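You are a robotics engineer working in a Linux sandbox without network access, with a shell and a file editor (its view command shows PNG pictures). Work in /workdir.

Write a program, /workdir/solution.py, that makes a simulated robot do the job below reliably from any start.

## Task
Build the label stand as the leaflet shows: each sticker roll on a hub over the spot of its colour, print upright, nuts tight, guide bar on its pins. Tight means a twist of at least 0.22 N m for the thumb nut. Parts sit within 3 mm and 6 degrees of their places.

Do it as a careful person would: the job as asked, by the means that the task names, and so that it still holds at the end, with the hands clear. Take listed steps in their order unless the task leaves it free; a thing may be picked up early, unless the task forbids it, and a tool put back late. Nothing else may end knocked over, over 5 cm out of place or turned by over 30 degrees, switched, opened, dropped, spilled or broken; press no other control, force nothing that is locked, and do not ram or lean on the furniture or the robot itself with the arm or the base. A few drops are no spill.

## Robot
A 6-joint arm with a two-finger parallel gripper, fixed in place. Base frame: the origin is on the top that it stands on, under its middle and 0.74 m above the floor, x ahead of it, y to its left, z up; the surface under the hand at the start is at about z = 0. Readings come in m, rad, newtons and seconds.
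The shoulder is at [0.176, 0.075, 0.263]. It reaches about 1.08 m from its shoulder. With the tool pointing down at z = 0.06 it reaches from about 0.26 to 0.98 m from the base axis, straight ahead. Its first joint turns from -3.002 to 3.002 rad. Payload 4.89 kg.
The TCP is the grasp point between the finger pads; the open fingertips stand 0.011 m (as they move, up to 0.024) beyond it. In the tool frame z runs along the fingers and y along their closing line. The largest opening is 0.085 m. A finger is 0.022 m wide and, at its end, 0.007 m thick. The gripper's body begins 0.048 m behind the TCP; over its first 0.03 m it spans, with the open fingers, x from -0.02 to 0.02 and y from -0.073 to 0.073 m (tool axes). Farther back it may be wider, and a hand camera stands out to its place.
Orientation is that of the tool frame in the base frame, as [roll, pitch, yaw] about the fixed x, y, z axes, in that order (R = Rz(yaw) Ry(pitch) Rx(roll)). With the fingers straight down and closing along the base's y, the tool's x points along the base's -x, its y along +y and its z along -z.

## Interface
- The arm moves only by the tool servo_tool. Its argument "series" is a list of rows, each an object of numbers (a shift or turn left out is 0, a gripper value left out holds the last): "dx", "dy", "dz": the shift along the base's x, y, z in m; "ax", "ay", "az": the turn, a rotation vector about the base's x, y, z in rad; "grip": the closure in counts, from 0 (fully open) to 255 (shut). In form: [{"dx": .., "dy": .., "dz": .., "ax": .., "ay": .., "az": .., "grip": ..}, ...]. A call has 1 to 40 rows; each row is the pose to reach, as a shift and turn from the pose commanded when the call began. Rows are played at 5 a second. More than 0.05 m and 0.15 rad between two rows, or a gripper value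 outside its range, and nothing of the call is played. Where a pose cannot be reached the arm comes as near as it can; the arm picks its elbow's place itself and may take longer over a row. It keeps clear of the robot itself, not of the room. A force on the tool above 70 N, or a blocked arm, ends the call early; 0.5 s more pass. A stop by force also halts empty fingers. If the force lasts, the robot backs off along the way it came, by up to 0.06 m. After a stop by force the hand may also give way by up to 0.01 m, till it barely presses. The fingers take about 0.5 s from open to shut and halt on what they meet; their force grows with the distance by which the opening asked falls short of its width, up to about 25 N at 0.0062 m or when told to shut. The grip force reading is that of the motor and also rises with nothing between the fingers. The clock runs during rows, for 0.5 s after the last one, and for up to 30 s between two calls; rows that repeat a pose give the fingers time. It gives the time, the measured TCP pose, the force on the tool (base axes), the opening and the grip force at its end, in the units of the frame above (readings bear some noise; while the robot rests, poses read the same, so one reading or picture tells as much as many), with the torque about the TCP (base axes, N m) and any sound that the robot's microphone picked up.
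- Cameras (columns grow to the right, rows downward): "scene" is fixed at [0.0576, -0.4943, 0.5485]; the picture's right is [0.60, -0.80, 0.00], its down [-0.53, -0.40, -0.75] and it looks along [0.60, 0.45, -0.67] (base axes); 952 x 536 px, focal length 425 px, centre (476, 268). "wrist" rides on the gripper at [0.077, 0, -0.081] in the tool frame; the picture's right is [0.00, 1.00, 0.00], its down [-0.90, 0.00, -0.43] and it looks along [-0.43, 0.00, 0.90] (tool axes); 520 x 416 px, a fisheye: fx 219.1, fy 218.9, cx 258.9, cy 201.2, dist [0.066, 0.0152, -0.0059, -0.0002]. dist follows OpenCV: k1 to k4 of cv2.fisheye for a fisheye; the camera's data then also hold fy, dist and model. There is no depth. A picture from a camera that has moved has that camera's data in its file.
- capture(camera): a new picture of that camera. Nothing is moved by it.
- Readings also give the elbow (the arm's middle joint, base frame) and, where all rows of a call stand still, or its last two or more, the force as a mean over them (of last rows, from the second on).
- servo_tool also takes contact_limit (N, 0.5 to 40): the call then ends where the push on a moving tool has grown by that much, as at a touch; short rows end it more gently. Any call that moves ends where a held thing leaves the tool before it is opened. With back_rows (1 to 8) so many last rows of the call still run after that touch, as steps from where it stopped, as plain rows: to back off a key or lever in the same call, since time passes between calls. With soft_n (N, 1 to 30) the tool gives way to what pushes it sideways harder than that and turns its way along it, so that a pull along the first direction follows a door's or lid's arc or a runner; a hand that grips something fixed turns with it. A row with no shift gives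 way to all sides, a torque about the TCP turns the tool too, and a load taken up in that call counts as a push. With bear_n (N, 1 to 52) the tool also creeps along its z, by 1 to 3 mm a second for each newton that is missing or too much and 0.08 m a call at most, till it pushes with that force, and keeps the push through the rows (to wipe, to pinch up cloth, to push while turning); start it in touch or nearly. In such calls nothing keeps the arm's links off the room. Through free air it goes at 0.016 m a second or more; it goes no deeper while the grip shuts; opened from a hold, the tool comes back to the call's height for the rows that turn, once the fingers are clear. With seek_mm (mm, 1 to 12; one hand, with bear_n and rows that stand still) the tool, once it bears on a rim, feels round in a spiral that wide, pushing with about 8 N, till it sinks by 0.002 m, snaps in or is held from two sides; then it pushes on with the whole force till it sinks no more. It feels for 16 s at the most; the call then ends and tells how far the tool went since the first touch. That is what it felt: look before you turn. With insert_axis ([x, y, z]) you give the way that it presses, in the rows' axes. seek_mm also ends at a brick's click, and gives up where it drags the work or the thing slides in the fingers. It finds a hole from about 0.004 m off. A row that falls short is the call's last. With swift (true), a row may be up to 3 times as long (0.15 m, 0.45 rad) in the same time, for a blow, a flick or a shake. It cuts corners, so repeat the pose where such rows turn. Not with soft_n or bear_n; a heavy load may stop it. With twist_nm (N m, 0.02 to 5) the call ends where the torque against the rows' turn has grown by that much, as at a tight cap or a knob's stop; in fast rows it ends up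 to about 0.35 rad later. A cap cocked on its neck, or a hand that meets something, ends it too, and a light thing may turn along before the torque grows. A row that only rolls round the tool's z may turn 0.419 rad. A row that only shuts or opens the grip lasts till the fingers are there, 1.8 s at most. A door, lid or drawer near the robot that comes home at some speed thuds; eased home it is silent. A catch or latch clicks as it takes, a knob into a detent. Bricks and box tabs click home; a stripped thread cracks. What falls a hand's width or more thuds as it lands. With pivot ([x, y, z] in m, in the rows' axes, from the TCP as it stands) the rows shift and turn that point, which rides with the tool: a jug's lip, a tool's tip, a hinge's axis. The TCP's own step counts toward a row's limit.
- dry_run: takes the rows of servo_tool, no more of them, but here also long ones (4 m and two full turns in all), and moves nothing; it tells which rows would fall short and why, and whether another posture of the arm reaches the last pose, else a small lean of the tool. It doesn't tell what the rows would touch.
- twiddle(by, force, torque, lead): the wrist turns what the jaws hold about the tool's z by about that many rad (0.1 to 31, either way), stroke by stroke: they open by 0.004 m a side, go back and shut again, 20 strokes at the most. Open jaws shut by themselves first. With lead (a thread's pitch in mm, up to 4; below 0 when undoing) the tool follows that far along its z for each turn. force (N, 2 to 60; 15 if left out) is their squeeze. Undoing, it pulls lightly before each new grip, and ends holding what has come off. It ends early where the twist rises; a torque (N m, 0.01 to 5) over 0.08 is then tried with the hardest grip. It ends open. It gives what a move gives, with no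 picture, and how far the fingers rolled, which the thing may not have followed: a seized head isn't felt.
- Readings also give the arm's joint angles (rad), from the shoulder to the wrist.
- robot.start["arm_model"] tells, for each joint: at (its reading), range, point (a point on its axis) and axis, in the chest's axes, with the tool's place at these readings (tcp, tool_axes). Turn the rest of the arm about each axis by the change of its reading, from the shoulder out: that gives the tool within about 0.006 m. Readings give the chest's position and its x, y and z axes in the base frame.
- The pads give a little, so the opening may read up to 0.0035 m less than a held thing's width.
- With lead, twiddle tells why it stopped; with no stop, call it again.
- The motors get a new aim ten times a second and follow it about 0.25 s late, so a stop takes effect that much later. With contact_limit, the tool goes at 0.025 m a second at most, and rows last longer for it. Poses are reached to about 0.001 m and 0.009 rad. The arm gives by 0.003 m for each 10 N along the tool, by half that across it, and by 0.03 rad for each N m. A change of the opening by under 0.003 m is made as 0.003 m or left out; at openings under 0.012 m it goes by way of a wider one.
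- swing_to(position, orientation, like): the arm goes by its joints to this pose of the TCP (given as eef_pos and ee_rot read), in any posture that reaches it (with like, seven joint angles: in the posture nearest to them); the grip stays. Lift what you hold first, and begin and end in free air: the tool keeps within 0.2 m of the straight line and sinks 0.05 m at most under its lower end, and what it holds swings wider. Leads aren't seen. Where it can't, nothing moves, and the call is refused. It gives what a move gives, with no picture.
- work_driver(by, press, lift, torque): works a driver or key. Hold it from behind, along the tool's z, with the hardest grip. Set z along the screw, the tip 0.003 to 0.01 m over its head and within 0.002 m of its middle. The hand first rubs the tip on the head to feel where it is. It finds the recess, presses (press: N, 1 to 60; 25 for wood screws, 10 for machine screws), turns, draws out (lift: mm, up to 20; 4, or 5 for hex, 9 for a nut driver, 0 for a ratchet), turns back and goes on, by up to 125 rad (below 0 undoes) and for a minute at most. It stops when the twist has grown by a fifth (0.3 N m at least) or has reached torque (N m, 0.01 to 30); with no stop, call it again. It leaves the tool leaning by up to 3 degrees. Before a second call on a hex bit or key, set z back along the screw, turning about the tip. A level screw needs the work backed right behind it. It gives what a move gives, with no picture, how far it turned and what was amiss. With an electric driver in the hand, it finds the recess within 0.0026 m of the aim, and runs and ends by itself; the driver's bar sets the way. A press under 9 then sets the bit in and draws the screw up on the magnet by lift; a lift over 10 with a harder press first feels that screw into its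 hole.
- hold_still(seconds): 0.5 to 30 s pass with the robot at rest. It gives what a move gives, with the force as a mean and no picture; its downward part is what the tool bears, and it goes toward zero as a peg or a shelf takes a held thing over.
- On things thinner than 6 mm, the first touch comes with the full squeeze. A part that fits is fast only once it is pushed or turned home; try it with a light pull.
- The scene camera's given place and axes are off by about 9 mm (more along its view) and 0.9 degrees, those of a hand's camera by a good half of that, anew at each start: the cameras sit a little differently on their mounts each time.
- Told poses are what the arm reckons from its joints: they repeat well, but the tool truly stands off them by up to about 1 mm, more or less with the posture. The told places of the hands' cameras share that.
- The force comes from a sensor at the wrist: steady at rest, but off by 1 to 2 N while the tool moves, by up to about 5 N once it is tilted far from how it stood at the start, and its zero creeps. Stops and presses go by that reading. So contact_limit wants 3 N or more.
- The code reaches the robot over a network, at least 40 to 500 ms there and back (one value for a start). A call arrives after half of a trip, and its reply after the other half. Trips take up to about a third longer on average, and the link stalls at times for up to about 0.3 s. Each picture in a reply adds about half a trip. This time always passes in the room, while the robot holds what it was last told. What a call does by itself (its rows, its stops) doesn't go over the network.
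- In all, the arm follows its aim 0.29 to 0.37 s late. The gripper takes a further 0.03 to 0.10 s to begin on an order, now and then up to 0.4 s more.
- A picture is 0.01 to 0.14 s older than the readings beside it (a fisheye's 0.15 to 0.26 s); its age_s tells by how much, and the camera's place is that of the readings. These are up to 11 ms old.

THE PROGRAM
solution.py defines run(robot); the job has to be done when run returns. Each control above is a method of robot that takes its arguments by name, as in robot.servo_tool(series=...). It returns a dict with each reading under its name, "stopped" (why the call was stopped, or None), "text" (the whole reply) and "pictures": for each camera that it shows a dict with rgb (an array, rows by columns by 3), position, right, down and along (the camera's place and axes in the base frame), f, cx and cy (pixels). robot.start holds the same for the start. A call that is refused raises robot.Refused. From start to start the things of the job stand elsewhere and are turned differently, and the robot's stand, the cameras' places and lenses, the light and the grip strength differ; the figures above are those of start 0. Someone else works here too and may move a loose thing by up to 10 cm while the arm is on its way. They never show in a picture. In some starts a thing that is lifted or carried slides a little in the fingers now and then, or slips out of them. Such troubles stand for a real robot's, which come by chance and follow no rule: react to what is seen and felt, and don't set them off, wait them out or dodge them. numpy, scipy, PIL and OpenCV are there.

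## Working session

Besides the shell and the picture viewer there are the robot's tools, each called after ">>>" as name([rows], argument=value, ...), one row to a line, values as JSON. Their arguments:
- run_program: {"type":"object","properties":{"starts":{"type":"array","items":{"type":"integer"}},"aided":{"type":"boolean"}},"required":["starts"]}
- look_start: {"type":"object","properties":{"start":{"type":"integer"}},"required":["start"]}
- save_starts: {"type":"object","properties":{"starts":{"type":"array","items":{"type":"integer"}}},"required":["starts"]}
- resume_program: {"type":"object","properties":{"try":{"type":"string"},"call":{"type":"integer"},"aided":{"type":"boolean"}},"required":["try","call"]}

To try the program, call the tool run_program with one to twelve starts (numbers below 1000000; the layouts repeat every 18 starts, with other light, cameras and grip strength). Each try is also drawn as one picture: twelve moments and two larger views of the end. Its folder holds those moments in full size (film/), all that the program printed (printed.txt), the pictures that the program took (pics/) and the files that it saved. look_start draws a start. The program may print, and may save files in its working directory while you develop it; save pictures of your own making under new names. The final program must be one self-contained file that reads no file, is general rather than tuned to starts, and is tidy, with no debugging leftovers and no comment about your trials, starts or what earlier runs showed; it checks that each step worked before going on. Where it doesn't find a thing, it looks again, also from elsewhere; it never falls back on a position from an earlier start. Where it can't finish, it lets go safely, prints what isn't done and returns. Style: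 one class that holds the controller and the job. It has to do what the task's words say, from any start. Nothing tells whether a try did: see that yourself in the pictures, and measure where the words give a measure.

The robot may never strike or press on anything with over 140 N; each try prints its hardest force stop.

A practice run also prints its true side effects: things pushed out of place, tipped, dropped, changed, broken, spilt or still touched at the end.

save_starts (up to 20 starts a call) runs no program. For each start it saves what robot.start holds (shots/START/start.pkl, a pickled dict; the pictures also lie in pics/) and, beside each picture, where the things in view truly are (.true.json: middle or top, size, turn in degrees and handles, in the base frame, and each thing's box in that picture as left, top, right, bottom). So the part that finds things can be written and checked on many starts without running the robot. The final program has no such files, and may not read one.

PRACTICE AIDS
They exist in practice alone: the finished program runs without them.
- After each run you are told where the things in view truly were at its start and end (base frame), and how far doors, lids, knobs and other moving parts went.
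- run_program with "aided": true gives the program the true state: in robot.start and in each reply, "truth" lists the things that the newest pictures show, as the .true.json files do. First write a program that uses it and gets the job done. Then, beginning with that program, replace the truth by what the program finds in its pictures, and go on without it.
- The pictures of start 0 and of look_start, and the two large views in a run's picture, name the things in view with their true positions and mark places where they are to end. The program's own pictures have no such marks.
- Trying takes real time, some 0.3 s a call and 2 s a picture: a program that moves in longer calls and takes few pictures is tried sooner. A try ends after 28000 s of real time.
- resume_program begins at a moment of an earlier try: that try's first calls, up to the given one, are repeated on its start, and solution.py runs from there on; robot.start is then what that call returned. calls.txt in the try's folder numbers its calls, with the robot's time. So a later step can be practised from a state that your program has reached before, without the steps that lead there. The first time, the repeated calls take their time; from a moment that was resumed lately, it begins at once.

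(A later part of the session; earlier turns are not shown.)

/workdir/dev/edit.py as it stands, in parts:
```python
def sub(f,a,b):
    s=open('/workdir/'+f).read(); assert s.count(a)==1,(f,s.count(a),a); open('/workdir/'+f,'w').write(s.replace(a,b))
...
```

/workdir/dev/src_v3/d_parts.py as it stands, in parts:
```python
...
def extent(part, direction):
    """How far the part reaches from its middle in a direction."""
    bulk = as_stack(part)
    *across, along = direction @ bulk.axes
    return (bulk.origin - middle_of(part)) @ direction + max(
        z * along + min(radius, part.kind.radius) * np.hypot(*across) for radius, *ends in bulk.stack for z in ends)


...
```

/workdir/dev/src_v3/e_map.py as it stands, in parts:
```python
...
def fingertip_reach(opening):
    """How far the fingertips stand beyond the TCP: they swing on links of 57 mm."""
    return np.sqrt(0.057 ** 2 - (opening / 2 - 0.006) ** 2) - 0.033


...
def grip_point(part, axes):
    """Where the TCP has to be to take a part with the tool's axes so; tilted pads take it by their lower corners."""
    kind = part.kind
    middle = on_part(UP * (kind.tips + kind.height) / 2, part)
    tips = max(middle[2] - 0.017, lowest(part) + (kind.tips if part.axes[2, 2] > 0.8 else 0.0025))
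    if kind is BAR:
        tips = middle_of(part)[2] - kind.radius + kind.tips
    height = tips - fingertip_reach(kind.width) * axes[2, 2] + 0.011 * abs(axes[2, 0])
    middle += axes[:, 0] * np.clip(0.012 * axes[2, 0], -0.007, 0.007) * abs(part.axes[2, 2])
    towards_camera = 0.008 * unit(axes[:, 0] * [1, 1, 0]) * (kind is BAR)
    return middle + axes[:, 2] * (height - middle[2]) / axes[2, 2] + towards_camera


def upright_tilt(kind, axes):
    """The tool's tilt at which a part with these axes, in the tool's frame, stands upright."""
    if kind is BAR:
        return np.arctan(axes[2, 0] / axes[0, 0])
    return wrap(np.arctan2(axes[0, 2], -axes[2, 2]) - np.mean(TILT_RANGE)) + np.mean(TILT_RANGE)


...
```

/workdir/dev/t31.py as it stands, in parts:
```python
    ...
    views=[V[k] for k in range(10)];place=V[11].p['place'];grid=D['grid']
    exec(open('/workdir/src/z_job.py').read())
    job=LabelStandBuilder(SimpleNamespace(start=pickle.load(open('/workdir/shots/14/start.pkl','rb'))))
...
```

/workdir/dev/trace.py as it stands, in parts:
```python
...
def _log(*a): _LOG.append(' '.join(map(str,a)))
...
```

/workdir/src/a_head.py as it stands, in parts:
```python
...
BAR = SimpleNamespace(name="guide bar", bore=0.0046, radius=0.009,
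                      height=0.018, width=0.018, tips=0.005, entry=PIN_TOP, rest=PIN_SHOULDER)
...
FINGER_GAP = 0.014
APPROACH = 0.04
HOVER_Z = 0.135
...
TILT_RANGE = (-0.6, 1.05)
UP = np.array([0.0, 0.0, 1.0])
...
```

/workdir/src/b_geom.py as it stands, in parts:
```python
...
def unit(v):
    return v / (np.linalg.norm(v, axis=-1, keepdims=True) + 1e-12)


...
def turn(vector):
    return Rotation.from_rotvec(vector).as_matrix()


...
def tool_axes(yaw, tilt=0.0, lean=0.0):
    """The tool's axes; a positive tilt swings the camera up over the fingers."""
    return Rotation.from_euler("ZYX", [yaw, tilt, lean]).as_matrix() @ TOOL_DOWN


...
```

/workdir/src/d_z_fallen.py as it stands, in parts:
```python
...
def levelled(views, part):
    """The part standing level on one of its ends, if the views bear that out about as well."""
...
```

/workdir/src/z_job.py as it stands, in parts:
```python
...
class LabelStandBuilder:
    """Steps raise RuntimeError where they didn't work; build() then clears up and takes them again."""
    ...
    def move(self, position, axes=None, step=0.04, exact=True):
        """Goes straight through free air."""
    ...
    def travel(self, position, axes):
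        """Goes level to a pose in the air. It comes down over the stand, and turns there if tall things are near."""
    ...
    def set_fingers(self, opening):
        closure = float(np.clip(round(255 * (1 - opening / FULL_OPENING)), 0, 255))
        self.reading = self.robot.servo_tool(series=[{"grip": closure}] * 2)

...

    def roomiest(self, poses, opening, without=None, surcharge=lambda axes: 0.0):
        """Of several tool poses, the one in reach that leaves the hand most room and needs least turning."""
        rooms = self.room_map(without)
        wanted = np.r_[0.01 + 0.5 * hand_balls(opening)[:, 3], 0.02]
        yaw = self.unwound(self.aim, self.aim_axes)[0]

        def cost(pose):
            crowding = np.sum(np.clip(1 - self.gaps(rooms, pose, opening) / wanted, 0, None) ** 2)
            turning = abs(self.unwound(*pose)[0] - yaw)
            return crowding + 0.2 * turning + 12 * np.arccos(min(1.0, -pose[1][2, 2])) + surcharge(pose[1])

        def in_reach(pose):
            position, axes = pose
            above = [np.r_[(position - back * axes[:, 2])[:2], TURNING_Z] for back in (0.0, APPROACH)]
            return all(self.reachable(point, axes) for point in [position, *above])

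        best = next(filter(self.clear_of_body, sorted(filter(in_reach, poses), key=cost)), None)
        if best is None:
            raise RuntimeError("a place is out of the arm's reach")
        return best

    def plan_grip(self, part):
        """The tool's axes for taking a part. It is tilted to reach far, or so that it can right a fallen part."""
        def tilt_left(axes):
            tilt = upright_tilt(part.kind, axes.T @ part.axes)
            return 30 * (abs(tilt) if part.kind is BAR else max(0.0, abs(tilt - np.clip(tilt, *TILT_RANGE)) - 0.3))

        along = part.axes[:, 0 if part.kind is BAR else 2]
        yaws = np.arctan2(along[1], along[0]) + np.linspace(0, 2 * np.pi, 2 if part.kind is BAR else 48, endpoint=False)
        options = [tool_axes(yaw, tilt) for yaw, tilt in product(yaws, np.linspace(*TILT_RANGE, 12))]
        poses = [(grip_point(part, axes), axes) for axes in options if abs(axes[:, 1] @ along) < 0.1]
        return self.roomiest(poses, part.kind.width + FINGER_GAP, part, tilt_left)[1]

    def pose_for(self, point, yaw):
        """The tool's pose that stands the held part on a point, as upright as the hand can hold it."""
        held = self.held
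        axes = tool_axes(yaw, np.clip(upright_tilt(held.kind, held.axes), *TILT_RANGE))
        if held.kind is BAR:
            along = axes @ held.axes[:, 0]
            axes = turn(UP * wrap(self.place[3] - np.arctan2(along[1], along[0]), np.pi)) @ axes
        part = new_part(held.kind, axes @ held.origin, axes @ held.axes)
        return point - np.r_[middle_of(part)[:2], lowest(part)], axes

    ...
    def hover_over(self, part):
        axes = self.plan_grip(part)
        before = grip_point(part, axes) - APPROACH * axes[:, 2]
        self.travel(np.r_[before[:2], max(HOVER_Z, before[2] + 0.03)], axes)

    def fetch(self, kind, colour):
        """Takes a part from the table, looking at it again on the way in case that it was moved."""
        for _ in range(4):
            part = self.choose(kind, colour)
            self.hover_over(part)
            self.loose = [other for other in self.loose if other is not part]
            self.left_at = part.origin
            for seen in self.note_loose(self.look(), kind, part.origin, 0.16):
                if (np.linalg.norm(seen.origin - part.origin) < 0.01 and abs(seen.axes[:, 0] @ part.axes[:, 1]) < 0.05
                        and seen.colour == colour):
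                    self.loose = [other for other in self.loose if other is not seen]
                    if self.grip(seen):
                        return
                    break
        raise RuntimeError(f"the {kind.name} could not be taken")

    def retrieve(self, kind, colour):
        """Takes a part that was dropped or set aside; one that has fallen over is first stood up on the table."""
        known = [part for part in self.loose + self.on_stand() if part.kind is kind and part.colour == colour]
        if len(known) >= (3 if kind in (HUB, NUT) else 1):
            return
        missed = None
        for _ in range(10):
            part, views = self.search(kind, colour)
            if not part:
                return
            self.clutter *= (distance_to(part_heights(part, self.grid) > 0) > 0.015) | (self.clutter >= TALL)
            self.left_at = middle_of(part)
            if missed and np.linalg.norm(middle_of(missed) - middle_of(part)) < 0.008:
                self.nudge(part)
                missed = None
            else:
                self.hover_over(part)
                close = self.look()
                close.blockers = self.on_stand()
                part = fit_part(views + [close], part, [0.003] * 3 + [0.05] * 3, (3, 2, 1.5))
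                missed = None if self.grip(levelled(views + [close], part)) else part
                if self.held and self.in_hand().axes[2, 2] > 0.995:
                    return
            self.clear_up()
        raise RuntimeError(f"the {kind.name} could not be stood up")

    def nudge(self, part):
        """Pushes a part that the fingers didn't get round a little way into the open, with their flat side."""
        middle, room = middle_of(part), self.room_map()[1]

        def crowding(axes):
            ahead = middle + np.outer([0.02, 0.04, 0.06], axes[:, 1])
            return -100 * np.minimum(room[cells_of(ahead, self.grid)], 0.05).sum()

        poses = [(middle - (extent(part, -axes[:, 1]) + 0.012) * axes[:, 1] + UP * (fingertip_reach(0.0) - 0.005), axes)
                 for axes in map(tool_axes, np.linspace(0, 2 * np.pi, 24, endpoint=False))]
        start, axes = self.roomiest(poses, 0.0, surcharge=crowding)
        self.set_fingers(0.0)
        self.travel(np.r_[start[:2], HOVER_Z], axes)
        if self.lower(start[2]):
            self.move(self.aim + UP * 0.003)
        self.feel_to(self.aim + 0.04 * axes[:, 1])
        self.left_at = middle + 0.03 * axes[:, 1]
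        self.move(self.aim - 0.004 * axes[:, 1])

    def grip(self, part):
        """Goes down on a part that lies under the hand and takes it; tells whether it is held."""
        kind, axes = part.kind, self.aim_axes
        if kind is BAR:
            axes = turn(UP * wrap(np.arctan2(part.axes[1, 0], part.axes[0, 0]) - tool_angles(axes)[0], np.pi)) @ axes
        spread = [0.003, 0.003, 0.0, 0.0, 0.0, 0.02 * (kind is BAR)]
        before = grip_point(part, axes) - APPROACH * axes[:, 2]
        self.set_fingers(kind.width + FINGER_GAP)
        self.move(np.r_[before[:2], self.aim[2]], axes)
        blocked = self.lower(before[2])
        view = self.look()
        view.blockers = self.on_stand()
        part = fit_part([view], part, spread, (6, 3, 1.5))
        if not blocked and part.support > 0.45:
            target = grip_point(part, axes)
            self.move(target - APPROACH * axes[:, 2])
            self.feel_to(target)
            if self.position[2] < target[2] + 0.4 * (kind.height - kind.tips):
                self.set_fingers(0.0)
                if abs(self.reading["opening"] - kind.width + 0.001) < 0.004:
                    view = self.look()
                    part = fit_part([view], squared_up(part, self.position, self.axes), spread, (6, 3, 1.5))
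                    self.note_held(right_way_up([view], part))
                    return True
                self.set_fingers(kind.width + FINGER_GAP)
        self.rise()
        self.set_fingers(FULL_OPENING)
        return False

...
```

```bash
cd /workdir && sed -n '855,872p;999,1010p' runs/032_start260/log.txt | cut -c1-150; sed -n '1090,1104p;1115,1126p' runs/032_start286/log.txt | cut -c1-150; for f in runs/0{12,21,23,24,30,31}_*/log.txt; do n=$(grep -n "> grip guide" $f | head -1 | cut -d: -f1); [ -n "$n" ] && awk -v n=$n -v f=$f 'NR>n && NR<n+8 && /contact_limit/ && /stopped/ {print substr(f,6,12), substr($0,1,130)}' $f; done
```

```text
> hover_over guide bar  o[351.8 494.    0.5] z[0. 0. 1.] s0.96
  #665 t1284.9 servo  [351.7 486.  135.5] [90.2  0.2  0. ] F [-0.4, 1.0, 0.8] op 0.0848  
  #666 capture pic162
> grip guide bar  o[350.9 486.7   0.5] z[0. 0. 1.] s0.97
  #667 t1287.1 servo  [351.5 486.2 135.3] [90.3  0.3  0. ] F [-0.5, 1.0, 0.7] op 0.0323  
  #668 t1288.5 servo  [350.5 478.6 135.3] [90.3  0.3  0. ] F [-0.1, 0.8, 0.8] op 0.0323  
  #669 t1292.8 servo {'contact_limit': 5.0} [350.8 478.9  69.4] [90.3  0.3  0. ] F [-0.4, 0.5, 1.0] op 0.0323  
  #670 capture pic163
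  #671 t1294.6 servo  [350.8 479.   69.6] [90.3  0.3  0. ] F [-0.2, 0.5, 1.3] op 0.0323  
  #672 t1296.8 servo {'contact_limit': 5.0} [351.9 479.3  53.5] [90.3  0.3  0.1] F [1.8, 0.5, 0.4] op 0.0321 stopped in row 7: the force on the tool c
  #673 t1298.8 servo  [351.1 479.  134.5] [90.3  0.3  0. ] F [-0.1, 0.7, 0.6] op 0.0323  
  #674 t1300.4 servo  [351.1 479.1 134.4] [90.3  0.3  0. ] F [0.0, 0.6, 0.4] op 0.0853  
> survey False
  #675 t1301.7 servo  [351.1 479.1 134.4] [90.3  0.3  0. ] F [-0.2, 0.6, 0.6] op 0.0853  
  #676 t1303.9 servo  [350.9 478.8 309.9] [90.3  0.3  0. ] F [-0.4, 0.6, 0.5] op 0.0848  
  #677 t1306.4 servo  [149.1 453.7 309.7] [79.1 -0.2 -0.2] F [-0.2, 0.5, 1.0] op 0.0848  
  #678 capture pic164
  #679 t1309.4 servo  [412.1 437.5 310. ] [51.3 -0.2 -0.3] F [-0.1, 0.9, 1.0] op 0.0848  
> nudge guide bar  o[351.  486.8  -0.2] z[ 0. -0.  1.] s0.94
  #783 t1518.1 servo  [482.9 506.  310.4] [59.4  0.  -0.4] F [-0.3, 1.3, 0.6] op 0.0  
  #784 t1520.5 servo  [263.1 579.2 310.3] [59.4  0.  -0.4] F [0.3, 0.8, 0.5] op 0.0  
  #785 t1522.8 servo  [263.1 579.1 150.2] [59.4  0.  -0.4] F [-0.2, 1.0, 0.9] op 0.0  
  #786 t1526.7 servo  [275.5 412.1 150.6] [-44.9   0.    0. ] F [0.0, 1.0, 0.8] op 0.0  
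  #787 t1528.1 servo  [275.6 412.  135.3] [-44.9   0.    0. ] F [0.0, 0.9, 1.0] op 0.0  
  #788 t1534.4 servo {'contact_limit': 5.0} [275.7 412.   27.6] [-44.9   0.    0. ] F [0.0, 0.6, 0.9] op 0.0  
  #789 t1537.7 servo {'contact_limit': 5.0} [302.6 438.5  27.6] [-44.8  -0.1  -0.3] F [-0.2, 0.7, 0.4] op 0.0 stopped in row 11: the force on the tool
  #790 t1539.1 servo  [299.7 436.   27.3] [-44.8  -0.1  -0.3] F [0.1, 1.2, 0.7] op 0.0  
  #791 t1541.4 servo  [299.  436.  135.1] [-44.8  -0.1  -0.3] F [0.0, 0.8, 0.1] op 0.0  
  #792 t1543.2 servo  [299.1 436.  135. ] [-44.8  -0.1  -0.3] F [-0.1, 0.8, 0.4] op 0.0853  
> look_from_three_sides [0.3722 0.508  0.0088]
> hover_over guide bar  o[ 635.8 -148.5   -0.7] z[-0.  0.  1.] s0.95
  #858 t1516.2 servo  [ 629.1 -214.2  310. ] [-16.8   0.1  -0. ] F [1.0, 0.6, 0.5] op 0.0851  
  #859 t1518.2 servo  [ 629.4 -213.8  149.6] [-16.8   0.1  -0. ] F [0.8, 1.5, 1.1] op 0.0851  
  #860 t1519.8 servo  [ 628.1 -148.4  150.5] [-0.7  0.1 -0.1] F [0.2, 1.2, 0.3] op 0.0851  
  #861 t1521.1 servo  [ 628.  -148.9  135.2] [-0.8  0.1 -0.1] F [1.0, 1.0, 1.2] op 0.0851  
  #862 capture pic200
> grip guide bar  o[ 635.6 -148.7   -0.5] z[-0.  0.  1.] s0.95
  #863 t1523.0 servo  [ 628.1 -148.9  135.2] [-0.8  0.1 -0.1] F [1.0, 1.4, 1.2] op 0.0316  
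  #864 t1524.3 servo  [ 628.1 -148.9  135.2] [-0.8  0.1 -0.1] F [1.0, 1.3, 1.3] op 0.0316  
  #865 t1528.5 servo {'contact_limit': 5.0} [ 627.4 -148.3   68.2] [-0.8  0.1 -0.1] F [0.2, 1.7, 1.0] op 0.0316  
  #866 capture pic201
  #867 t1530.0 servo  [ 627.5 -148.4   68.2] [-0.8  0.1 -0.1] F [0.8, 1.1, 1.1] op 0.0316  
  #868 t1532.8 servo {'contact_limit': 5.0} [ 627.  -148.7   36.5] [-0.8  0.1 -0.1] F [0.5, 1.5, 1.4] op 0.0316 stopped in row 11: the force on the to
  #869 t1534.7 servo  [ 627.1 -148.8  134.7] [-0.8  0.1 -0.1] F [1.1, 1.1, -0.8] op 0.0316  
  #870 t1536.3 servo  [ 627.2 -148.8  134.6] [-0.8  0.1 -0.1] F [0.7, 1.5, -0.2] op 0.0851  
> nudge guide bar  o[ 635.7 -148.4   -0.7] z[-0.  0.  1.] s0.97
  #880 t1561.9 servo  [ 704.2 -311.4  309.5] [-14.6  -0.3   0.1] F [0.4, 1.7, 0.2] op 0.0  
  #881 t1563.9 servo  [ 629.7 -213.3  310. ] [-14.6  -0.3   0.1] F [0.9, 1.5, 0.1] op 0.0  
  #882 t1565.8 servo  [ 629.6 -214.   149.7] [-14.6  -0.3   0.1] F [0.5, 0.9, 0.6] op 0.0  
  #883 t1570.0 servo  [ 765.1 -113.7  149.9] [104.9   0.    0.3] F [0.7, 1.1, 0.4] op 0.0  
  #884 t1571.4 servo  [ 765.3 -113.7  134.7] [104.8   0.    0.3] F [0.4, 1.0, 0.7] op 0.0  
  #885 t1577.7 servo {'contact_limit': 5.0} [ 765.  -113.4   26.6] [104.8   0.    0.3] F [0.5, 0.4, 0.7] op 0.0  
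  #886 t1580.8 servo {'contact_limit': 5.0} [ 726.7 -124.2   26.9] [104.8   0.    0.3] F [1.1, 1.2, 0.5] op 0.0  
  #887 t1582.2 servo  [ 730.3 -122.8   27. ] [104.8   0.    0.3] F [0.9, 1.5, 0.2] op 0.0  
  #888 t1584.3 servo  [ 730.4 -122.8  134.7] [104.8   0.    0.3] F [0.7, 1.8, 0.0] op 0.0  
  #889 t1586.1 servo  [ 730.4 -122.8  134.6] [105.2   0.    0.3] F [0.3, 1.2, 0.8] op 0.0851  
> look_from_three_sides [ 0.6067 -0.1562  0.0083]
024_start98/   #377 t655.9 servo {'contact_limit': 5.0} [352.3 483.5  34.1] [ 90.2 -17.4   0.4] F [1.3, -0.7, 1.1] op 0.0324 stopped in row 11:
031_start278   #349 t1012.1 servo {'contact_limit': 5.0} [352.3 505.4  33. ] [-89.5 -17.3  -0.2] F [0.8, 0.2, 0.3] op 0.0325 stopped in row 11:
```

```bash
cd /workdir && python3 - <<'E'
exec(open('dev/edit.py').read())
J='src/z_job.py'
sub('src/e_map.py','''    towards_camera = 0.008 * unit(axes[:, 0] * [1, 1, 0]) * (kind is BAR)
    return middle + axes[:, 2] * (height - middle[2]) / axes[2, 2] + towards_camera
''','''    return middle + axes[:, 2] * (height - middle[2]) / axes[2, 2]
''')
sub(J,"surcharge=lambda axes: 0.0):","surcharge=lambda pose: 0.0):")
sub(J,"+ surcharge(pose[1])","+ surcharge(pose)")
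s=open(J).read()
a=s.index("    def plan_grip");b=s.index("    def pose_for")
s=s[:a]+'''    def plan_grip(self, part):
        """The tool's pose for taking a part. It is tilted to reach far, or so that it can right a fallen part.

        The bar is taken off its middle, so that the camera sees one end and the linkage misses the nuts.
        """
        def awkwardness(pose):
            tilt = upright_tilt(part.kind, pose[1].T @ part.axes)
            if is_bar:
                return 30 * abs(tilt) + 20 * abs(np.linalg.norm(pose[0] - grip_point(part, pose[1])) - 0.008)
            return 30 * max(0.0, abs(tilt - np.clip(tilt, *TILT_RANGE)) - 0.3)

        is_bar = part.kind is BAR
        along = part.axes[:, 0 if is_bar else 2]
        yaws = np.arctan2(along[1], along[0]) + np.linspace(0, 2 * np.pi, 2 if is_bar else 48, endpoint=False)
        options = [tool_axes(yaw, tilt) for yaw, tilt in product(yaws, np.linspace(*TILT_RANGE, 12))]
        shifts = np.arange(0.003, 0.05, 0.005) if is_bar else [0.0]
        poses = [(grip_point(part, axes) + shift * np.sign(axes[:, 0] @ along) * along, axes)
                 for axes, shift in product(options, shifts) if abs(axes[:, 1] @ along) < 0.1]
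        return self.roomiest(poses, part.kind.width + FINGER_GAP, part, awkwardness)

'''+s[b:]
open(J,'w').write(s)
sub(J,'''        axes = self.plan_grip(part)
        before = grip_point(part, axes) - APPROACH * axes[:, 2]
        self.travel(np.r_[before[:2], max(HOVER_Z, before[2] + 0.03)], axes)
''','''        """Brings the hand over a part; gives how far off its usual place the part is to be taken."""
        position, axes = self.plan_grip(part)
        before = position - APPROACH * axes[:, 2]
        self.travel(np.r_[before[:2], max(HOVER_Z, before[2] + 0.03)], axes)
        return position - grip_point(part, axes)
''')
sub(J,'''            self.hover_over(part)
            self.loose =''','''            shift = self.hover_over(part)
            self.loose =''')
sub(J,"if self.grip(seen):","if self.grip(seen, shift):")
sub(J,'''                self.hover_over(part)
                close''','''                shift = self.hover_over(part)
                close''')
sub(J,"self.grip(levelled(views + [close], part))","self.grip(levelled(views + [close], part), shift)")
sub(J,"def grip(self, part):","def grip(self, part, shift):")
sub(J,'''        before = grip_point(part, axes) - APPROACH * axes[:, 2]
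        self.set_fingers''','''        before = grip_point(part, axes) + shift - APPROACH * axes[:, 2]
        self.set_fingers''')
sub(J,'''            target = grip_point(part, axes)
''','''            target = grip_point(part, axes) + shift
''')
sub(J,'''        def crowding(axes):
            ahead = middle + np.outer([0.02, 0.04, 0.06], axes[:, 1])
''','''        def crowding(pose):
            ahead = middle + np.outer([0.02, 0.04, 0.06], pose[1][:, 1])
''')
sub(J,'''        poses = [(middle - (extent(part, -axes[:, 1]) + 0.012) * axes[:, 1] + UP * (fingertip_reach(0.0) - 0.005), axes)
                 for axes in map(tool_axes, np.linspace(0, 2 * np.pi, 24, endpoint=False))]
''','''        yaws = np.arctan2(*part.axes[1::-1, 0]) + np.linspace(0, 2 * np.pi, 4 if part.kind is BAR else 24, endpoint=False)
        poses = [(middle - (extent(part, -axes[:, 1]) + 0.012) * axes[:, 1] + UP * (fingertip_reach(0.0) - 0.005), axes)
                 for axes in map(tool_axes, yaws)]
''')
sub(J,"np.arctan2(*part.axes[1::-1, 0]) + np.linspace(0, 2 * np.pi, 4 if part.kind is BAR else 24, endpoint=False)","np.arctan2(part.axes[1, 0], part.axes[0, 0]) + np.radians(range(0, 360, 90 if part.kind is BAR else 15))")
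E
awk 'length>120{print FILENAME": "FNR": "length}' src/*.py
cat > dev/bardrop.py <<'E'

# development only: skips the tightening; lets the bar fall several times near the stand
_hos=LabelStandBuilder.height_on_stand
def _fake(self,point): self._fake=True
def _hos2(self,*a):
    if getattr(self,'_fake',False): self._fake=False;return 0.0
    return _hos(self,*a)
LabelStandBuilder.tighten=_fake;LabelStandBuilder.height_on_stand=_hos2
_rng=np.random.default_rng()
_line_up=LabelStandBuilder.line_up;_left=[3]
def _dropping(self,seat):
    if self.held.kind is BAR and _left[0]:
        _left[0]-=1
        d=turn(UP*self.place[3])@[_rng.uniform(-.04,.04),_rng.choice([_rng.uniform(-.14,-.09),_rng.uniform(-.09,0.0),_rng.uniform(0.008,0.03)]),0]
        self.move(self.aim+d);_log('DROP','bar',d.round(3));self.held,self.left_at=None,self.position;self.set_fingers(self.reading["opening"]+0.02);self.robot.hold_still(seconds=1.0)
        raise RuntimeError('test drop')
    return _line_up(self,seat)
LabelStandBuilder.line_up=_dropping
_print=print
def print(*a):
    if 'test drop' not in str(a): _print(*a)
E
cat > dev/barstory.sh <<'E'
for f in runs/$1/log.txt; do echo "== $f"; n=$(grep -n "> fit guide" $f | head -1 | cut -d: -f1); awk -v n=$n 'NR>=n {print NR": "$0}' $f | grep -E "= search|!! fit|DROP|> nudge|> roll_bar|> grip|= measure_held|seek_mm|stopped in" | grep -v "test drop" | sed -e "s/, \[, , \]\]//; s/guide bar//; s/(' nut'[^)]*)//g; s/('roll'[^)]*)//g; s/(' hub'[^)]*)//g; s/  */ /g; s/z\[[^]]*\]//; s/servo {'contact_limit': [0-9.]*}//; s/ F \[.*//" | cut -c1-110 | head -${2:-22}; done
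E
./build.sh dev/trace.py dev/bardrop.py
```

```text
built
```

>>> run_program(starts=[260,249,286,224,245], aided=true)

```text
start 260: the program ran to its end; ended at 2964 s after 1289 calls; force stops 0; side effects: none; picture: runs/033_start260/film.png
truly, at the start (base frame, m): roll hub middle [0.181, 0.761, 0.023], turned 93.0 degrees; sticker roll middle [0.062, 0.483, 0.02], turned 40.0 degrees; roll hub middle [0.07, 0.646, 0.023], turned 64.0 degrees; sticker roll middle [0.485, 0.315, 0.02], turned 4.0 degrees; roll hub middle [0.393, 0.861, 0.023], turned 71.0 degrees; sticker roll middle [0.06, 0.324, 0.02], turned 174.0 degrees; guide bar middle [0.352, 0.495, 0.009], turned -90.0 degrees; thumb nut middle [0.18, 0.886, 0.009], turned -158.0 degrees; thumb nut middle [0.048, 0.737, 0.009], turned -56.0 degrees; thumb nut middle [0.162, 0.38, 0.009], turned 7.0 degrees; handheld scanner middle [0.235, 0.245, 0.011], turned -89.0 degrees; battery pack middle [0.375, 0.235, 0.011], turned -94.0 degrees; label stand base middle [0.27, 0.58, 0.037], turned -90.0 degrees; handheld scanner middle [0.235, 0.16, 0.011], turned -88.0 degrees; battery pack middle [0.375, 0.15, 0.011], turned -91.0 degrees; leaflet middle [0.564, 0.58, 0.133], turned -90.0 degrees
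truly, at the end (base frame, m): roll hub middle [0.285, 0.578, 0.036], turned 93.0 degrees; sticker roll middle [0.286, 0.663, 0.037], turned -33.0 degrees; roll hub middle [0.284, 0.493, 0.036], turned 63.0 degrees; sticker roll middle [0.286, 0.578, 0.037], turned 5.0 degrees; roll hub middle [0.285, 0.663, 0.036], turned 70.0 degrees; sticker roll middle [0.285, 0.493, 0.037], turned 174.0 degrees; guide bar middle [0.244, 0.601, 0.024], turned -93.0 degrees; thumb nut middle [0.285, 0.663, 0.075], turned -158.0 degrees; thumb nut middle [0.284, 0.578, 0.075], turned -57.0 degrees; thumb nut middle [0.284, 0.493, 0.075], turned 7.0 degrees; label stand base middle [0.27, 0.578, 0.037], turned -90.0 degrees; leaflet middle [0.564, 0.58, 0.133], turned -90.0 degrees; handheld scanner middle [0.235, 0.245, 0.011], turned -89.0 degrees
Step for the guide bar: the guide bar could not be stood up.
Step for the guide bar: the guide bar could not be stood up.
Step for the guide bar: the guide bar could not be stood up.
Step for the guide bar: the guide bar could not be stood up.
Not done: guide bar

start 249: the program ran to its end; ended at 1447 s after 689 calls; force stops 0; side effects: none; picture: runs/033_start249/film.png
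truly, at the start (base frame, m): roll hub middle [0.875, -0.245, 0.023], turned 71.0 degrees; sticker roll middle [0.57, -0.119, 0.02], turned -15.0 degrees; roll hub middle [0.77, -0.114, 0.023], turned -54.0 degrees; sticker roll middle [0.488, -0.381, 0.02], turned -45.0 degrees; roll hub middle [0.978, -0.312, 0.023], turned 83.0 degrees; sticker roll middle [0.473, -0.113, 0.02], turned -21.0 degrees; guide bar middle [0.672, -0.399, 0.009], turned 166.0 degrees; thumb nut middle [0.997, -0.205, 0.009], turned 80.0 degrees; thumb nut middle [0.65, -0.15, 0.009], turned -47.0 degrees; thumb nut middle [0.494, -0.272, 0.009], turned 49.0 degrees; handheld scanner middle [0.345, -0.235, 0.011], turned -179.0 degrees
truly, at the end (base frame, m): roll hub middle [0.68, -0.284, 0.036], turned 70.0 degrees; sticker roll middle [0.765, -0.285, 0.037], turned -15.0 degrees; roll hub middle [0.595, -0.284, 0.036], turned -55.0 degrees; sticker roll middle [0.68, -0.285, 0.037], turned -106.0 degrees; roll hub middle [0.765, -0.284, 0.036], turned 87.0 degrees; sticker roll middle [0.594, -0.285, 0.037], turned 23.0 degrees; guide bar middle [0.679, -0.229, 0.036], turned 0.0 degrees; thumb nut middle [0.765, -0.284, 0.075], turned 153.0 degrees; thumb nut middle [0.68, -0.284, 0.075], turned -48.0 degrees; thumb nut middle [0.595, -0.284, 0.075], turned 50.0 degrees; label stand base middle [0.68, -0.27, 0.037], turned 180.0 degrees; leaflet middle [0.672, -0.565, 0.133], turned -178.0 degrees
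Step for the nut: the nut slipped out of the fingers.
While setting a part down, the nut slipped out of the fingers.
Step for the guide bar: the stand was moved.
While setting a part down, the guide bar slipped out of the fingers.
While setting a part down, the guide bar slipped out of the fingers.
Step for the guide bar: the guide bar slipped out of the fingers.
The label stand is built.

start 286: the program ran to its end; ended at 1475 s after 773 calls; force stops 0; side effects: none; picture: runs/033_start286/film.png
truly, at the start (base frame, m): roll hub middle [0.777, -0.101, 0.023], turned -174.0 degrees; sticker roll middle [0.454, -0.316, 0.02], turned -100.0 degrees; roll hub middle [0.905, -0.153, 0.023], turned -47.0 degrees; sticker roll middle [0.362, -0.366, 0.02], turned -3.0 degrees; roll hub middle [0.859, -0.29, 0.023], turned 120.0 degrees; sticker roll middle [0.45, -0.098, 0.02], turned -100.0 degrees; guide bar middle [0.651, -0.307, 0.009], turned 178.0 degrees; thumb nut middle [0.658, -0.041, 0.009], turned 81.0 degrees; thumb nut middle [0.372, -0.136, 0.009], turned 65.0 degrees; thumb nut middle [0.699, -0.103, 0.009], turned 159.0 degrees; label stand base middle [0.63, -0.22, 0.037], turned -180.0 degrees; handheld scanner middle [0.295, -0.185, 0.011], turned -179.0 degrees
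truly, at the end (base frame, m): roll hub middle [0.545, -0.233, 0.036], turned -144.0 degrees; sticker roll middle [0.715, -0.232, 0.037], turned -100.0 degrees; roll hub middle [0.715, -0.233, 0.036], turned -25.0 degrees; sticker roll middle [0.631, -0.232, 0.037], turned -4.0 degrees; roll hub middle [0.63, -0.233, 0.036], turned 120.0 degrees; sticker roll middle [0.546, -0.233, 0.037], turned -101.0 degrees; guide bar middle [0.64, -0.304, 0.009], turned 179.0 degrees; thumb nut middle [0.63, -0.234, 0.075], turned 82.0 degrees; thumb nut middle [0.545, -0.234, 0.075], turned 94.0 degrees; thumb nut middle [0.715, -0.234, 0.075], turned 160.0 degrees; label stand base middle [0.63, -0.22, 0.037], turned -180.0 degrees; leaflet middle [0.65, -0.519, 0.133], turned -179.0 degrees
Step for the hub: the hub slipped out of the fingers.
Step for the guide bar: the guide bar could not be taken.
Step for the guide bar: the guide bar could not be stood up.
Step for the guide bar: the guide bar slipped out of the fingers.
Not done: guide bar

start 224: the program ran to its end; ended at 2235 s after 1055 calls; force stops 0; side effects: none; picture: runs/033_start224/film.png
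truly, at the start (base frame, m): roll hub middle [0.181, 0.761, 0.023], turned 93.0 degrees; sticker roll middle [0.062, 0.483, 0.02], turned 40.0 degrees; roll hub middle [0.07, 0.646, 0.023], turned 64.0 degrees; sticker roll middle [0.485, 0.315, 0.02], turned 4.0 degrees; roll hub middle [0.393, 0.861, 0.023], turned 71.0 degrees; sticker roll middle [0.06, 0.324, 0.02], turned 174.0 degrees; guide bar middle [0.352, 0.495, 0.009], turned -90.0 degrees; thumb nut middle [0.18, 0.886, 0.009], turned -158.0 degrees; thumb nut middle [0.048, 0.737, 0.009], turned -56.0 degrees; thumb nut middle [0.162, 0.38, 0.009], turned 7.0 degrees
truly, at the end (base frame, m): roll hub middle [0.284, 0.58, 0.036], turned 93.0 degrees; sticker roll middle [0.285, 0.665, 0.037], turned 115.0 degrees; roll hub middle [0.285, 0.495, 0.036], turned 63.0 degrees; sticker roll middle [0.285, 0.579, 0.037], turned 5.0 degrees; roll hub middle [0.285, 0.665, 0.036], turned 71.0 degrees; sticker roll middle [0.286, 0.495, 0.037], turned 169.0 degrees; guide bar middle [0.198, 0.581, 0.009], turned -86.0 degrees; thumb nut middle [0.284, 0.665, 0.075], turned -158.0 degrees; thumb nut middle [0.284, 0.58, 0.075], turned -56.0 degrees; thumb nut middle [0.284, 0.495, 0.075], turned 7.0 degrees; label stand base middle [0.27, 0.58, 0.037], turned -90.0 degrees; handheld scanner middle [0.235, 0.245, 0.011], turned -89.0 degrees; battery pack middle [0.375, 0.235, 0.011], turned -94.0 degrees; handheld scanner middle [0.235, 0.16, 0.011], turned -88.0 degrees; leaflet middle [0.569, 0.584, 0.133], turned -89.0 degrees
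Step for the guide bar: the guide bar could not be stood up.
Step for the guide bar: the guide bar could not be stood up.
Step for the guide bar: the guide bar could not be stood up.
Not done: guide bar

start 245: the program ran to its end; ended at 703 s after 426 calls; force stops 0; side effects: none; picture: runs/033_start245/film.png
truly, at the start (base frame, m): roll hub middle [0.492, -0.692, 0.023], turned -105.0 degrees; sticker roll middle [0.468, -0.472, 0.02], turned -102.0 degrees; roll hub middle [0.357, -0.887, 0.023], turned 133.0 degrees; sticker roll middle [0.08, -0.565, 0.02], turned -172.0 degrees; roll hub middle [0.535, -0.601, 0.023], turned 29.0 degrees; sticker roll middle [0.17, -0.453, 0.02], turned -50.0 degrees; guide bar middle [0.228, -0.745, 0.009], turned -36.0 degrees; thumb nut middle [0.435, -0.869, 0.009], turned 138.0 degrees; thumb nut middle [0.271, -0.363, 0.009], turned 7.0 degrees; thumb nut middle [0.182, -0.346, 0.009], turned 156.0 degrees; label stand base middle [0.29, -0.601, 0.037], turned 135.0 degrees; handheld scanner middle [0.078, -0.339, 0.011], turned 136.0 degrees; handheld scanner middle [0.018, -0.279, 0.011], turned 137.0 degrees
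truly, at the end (base frame, m): roll hub middle [0.28, -0.611, 0.036], turned -104.0 degrees; sticker roll middle [0.34, -0.671, 0.037], turned -116.0 degrees; roll hub middle [0.34, -0.671, 0.036], turned 136.0 degrees; sticker roll middle [0.281, -0.611, 0.037], turned 173.0 degrees; roll hub middle [0.22, -0.551, 0.036], turned 28.0 degrees; sticker roll middle [0.219, -0.552, 0.037], turned -49.0 degrees; guide bar middle [0.318, -0.573, 0.036], turned -45.0 degrees; thumb nut middle [0.34, -0.671, 0.075], turned 138.0 degrees; thumb nut middle [0.28, -0.611, 0.075], turned 7.0 degrees; thumb nut middle [0.22, -0.551, 0.075], turned 155.0 degrees; label stand base middle [0.29, -0.601, 0.037], turned 135.0 degrees; leaflet middle [0.068, -0.8, 0.133], turned 134.0 degrees
The label stand is built.
```

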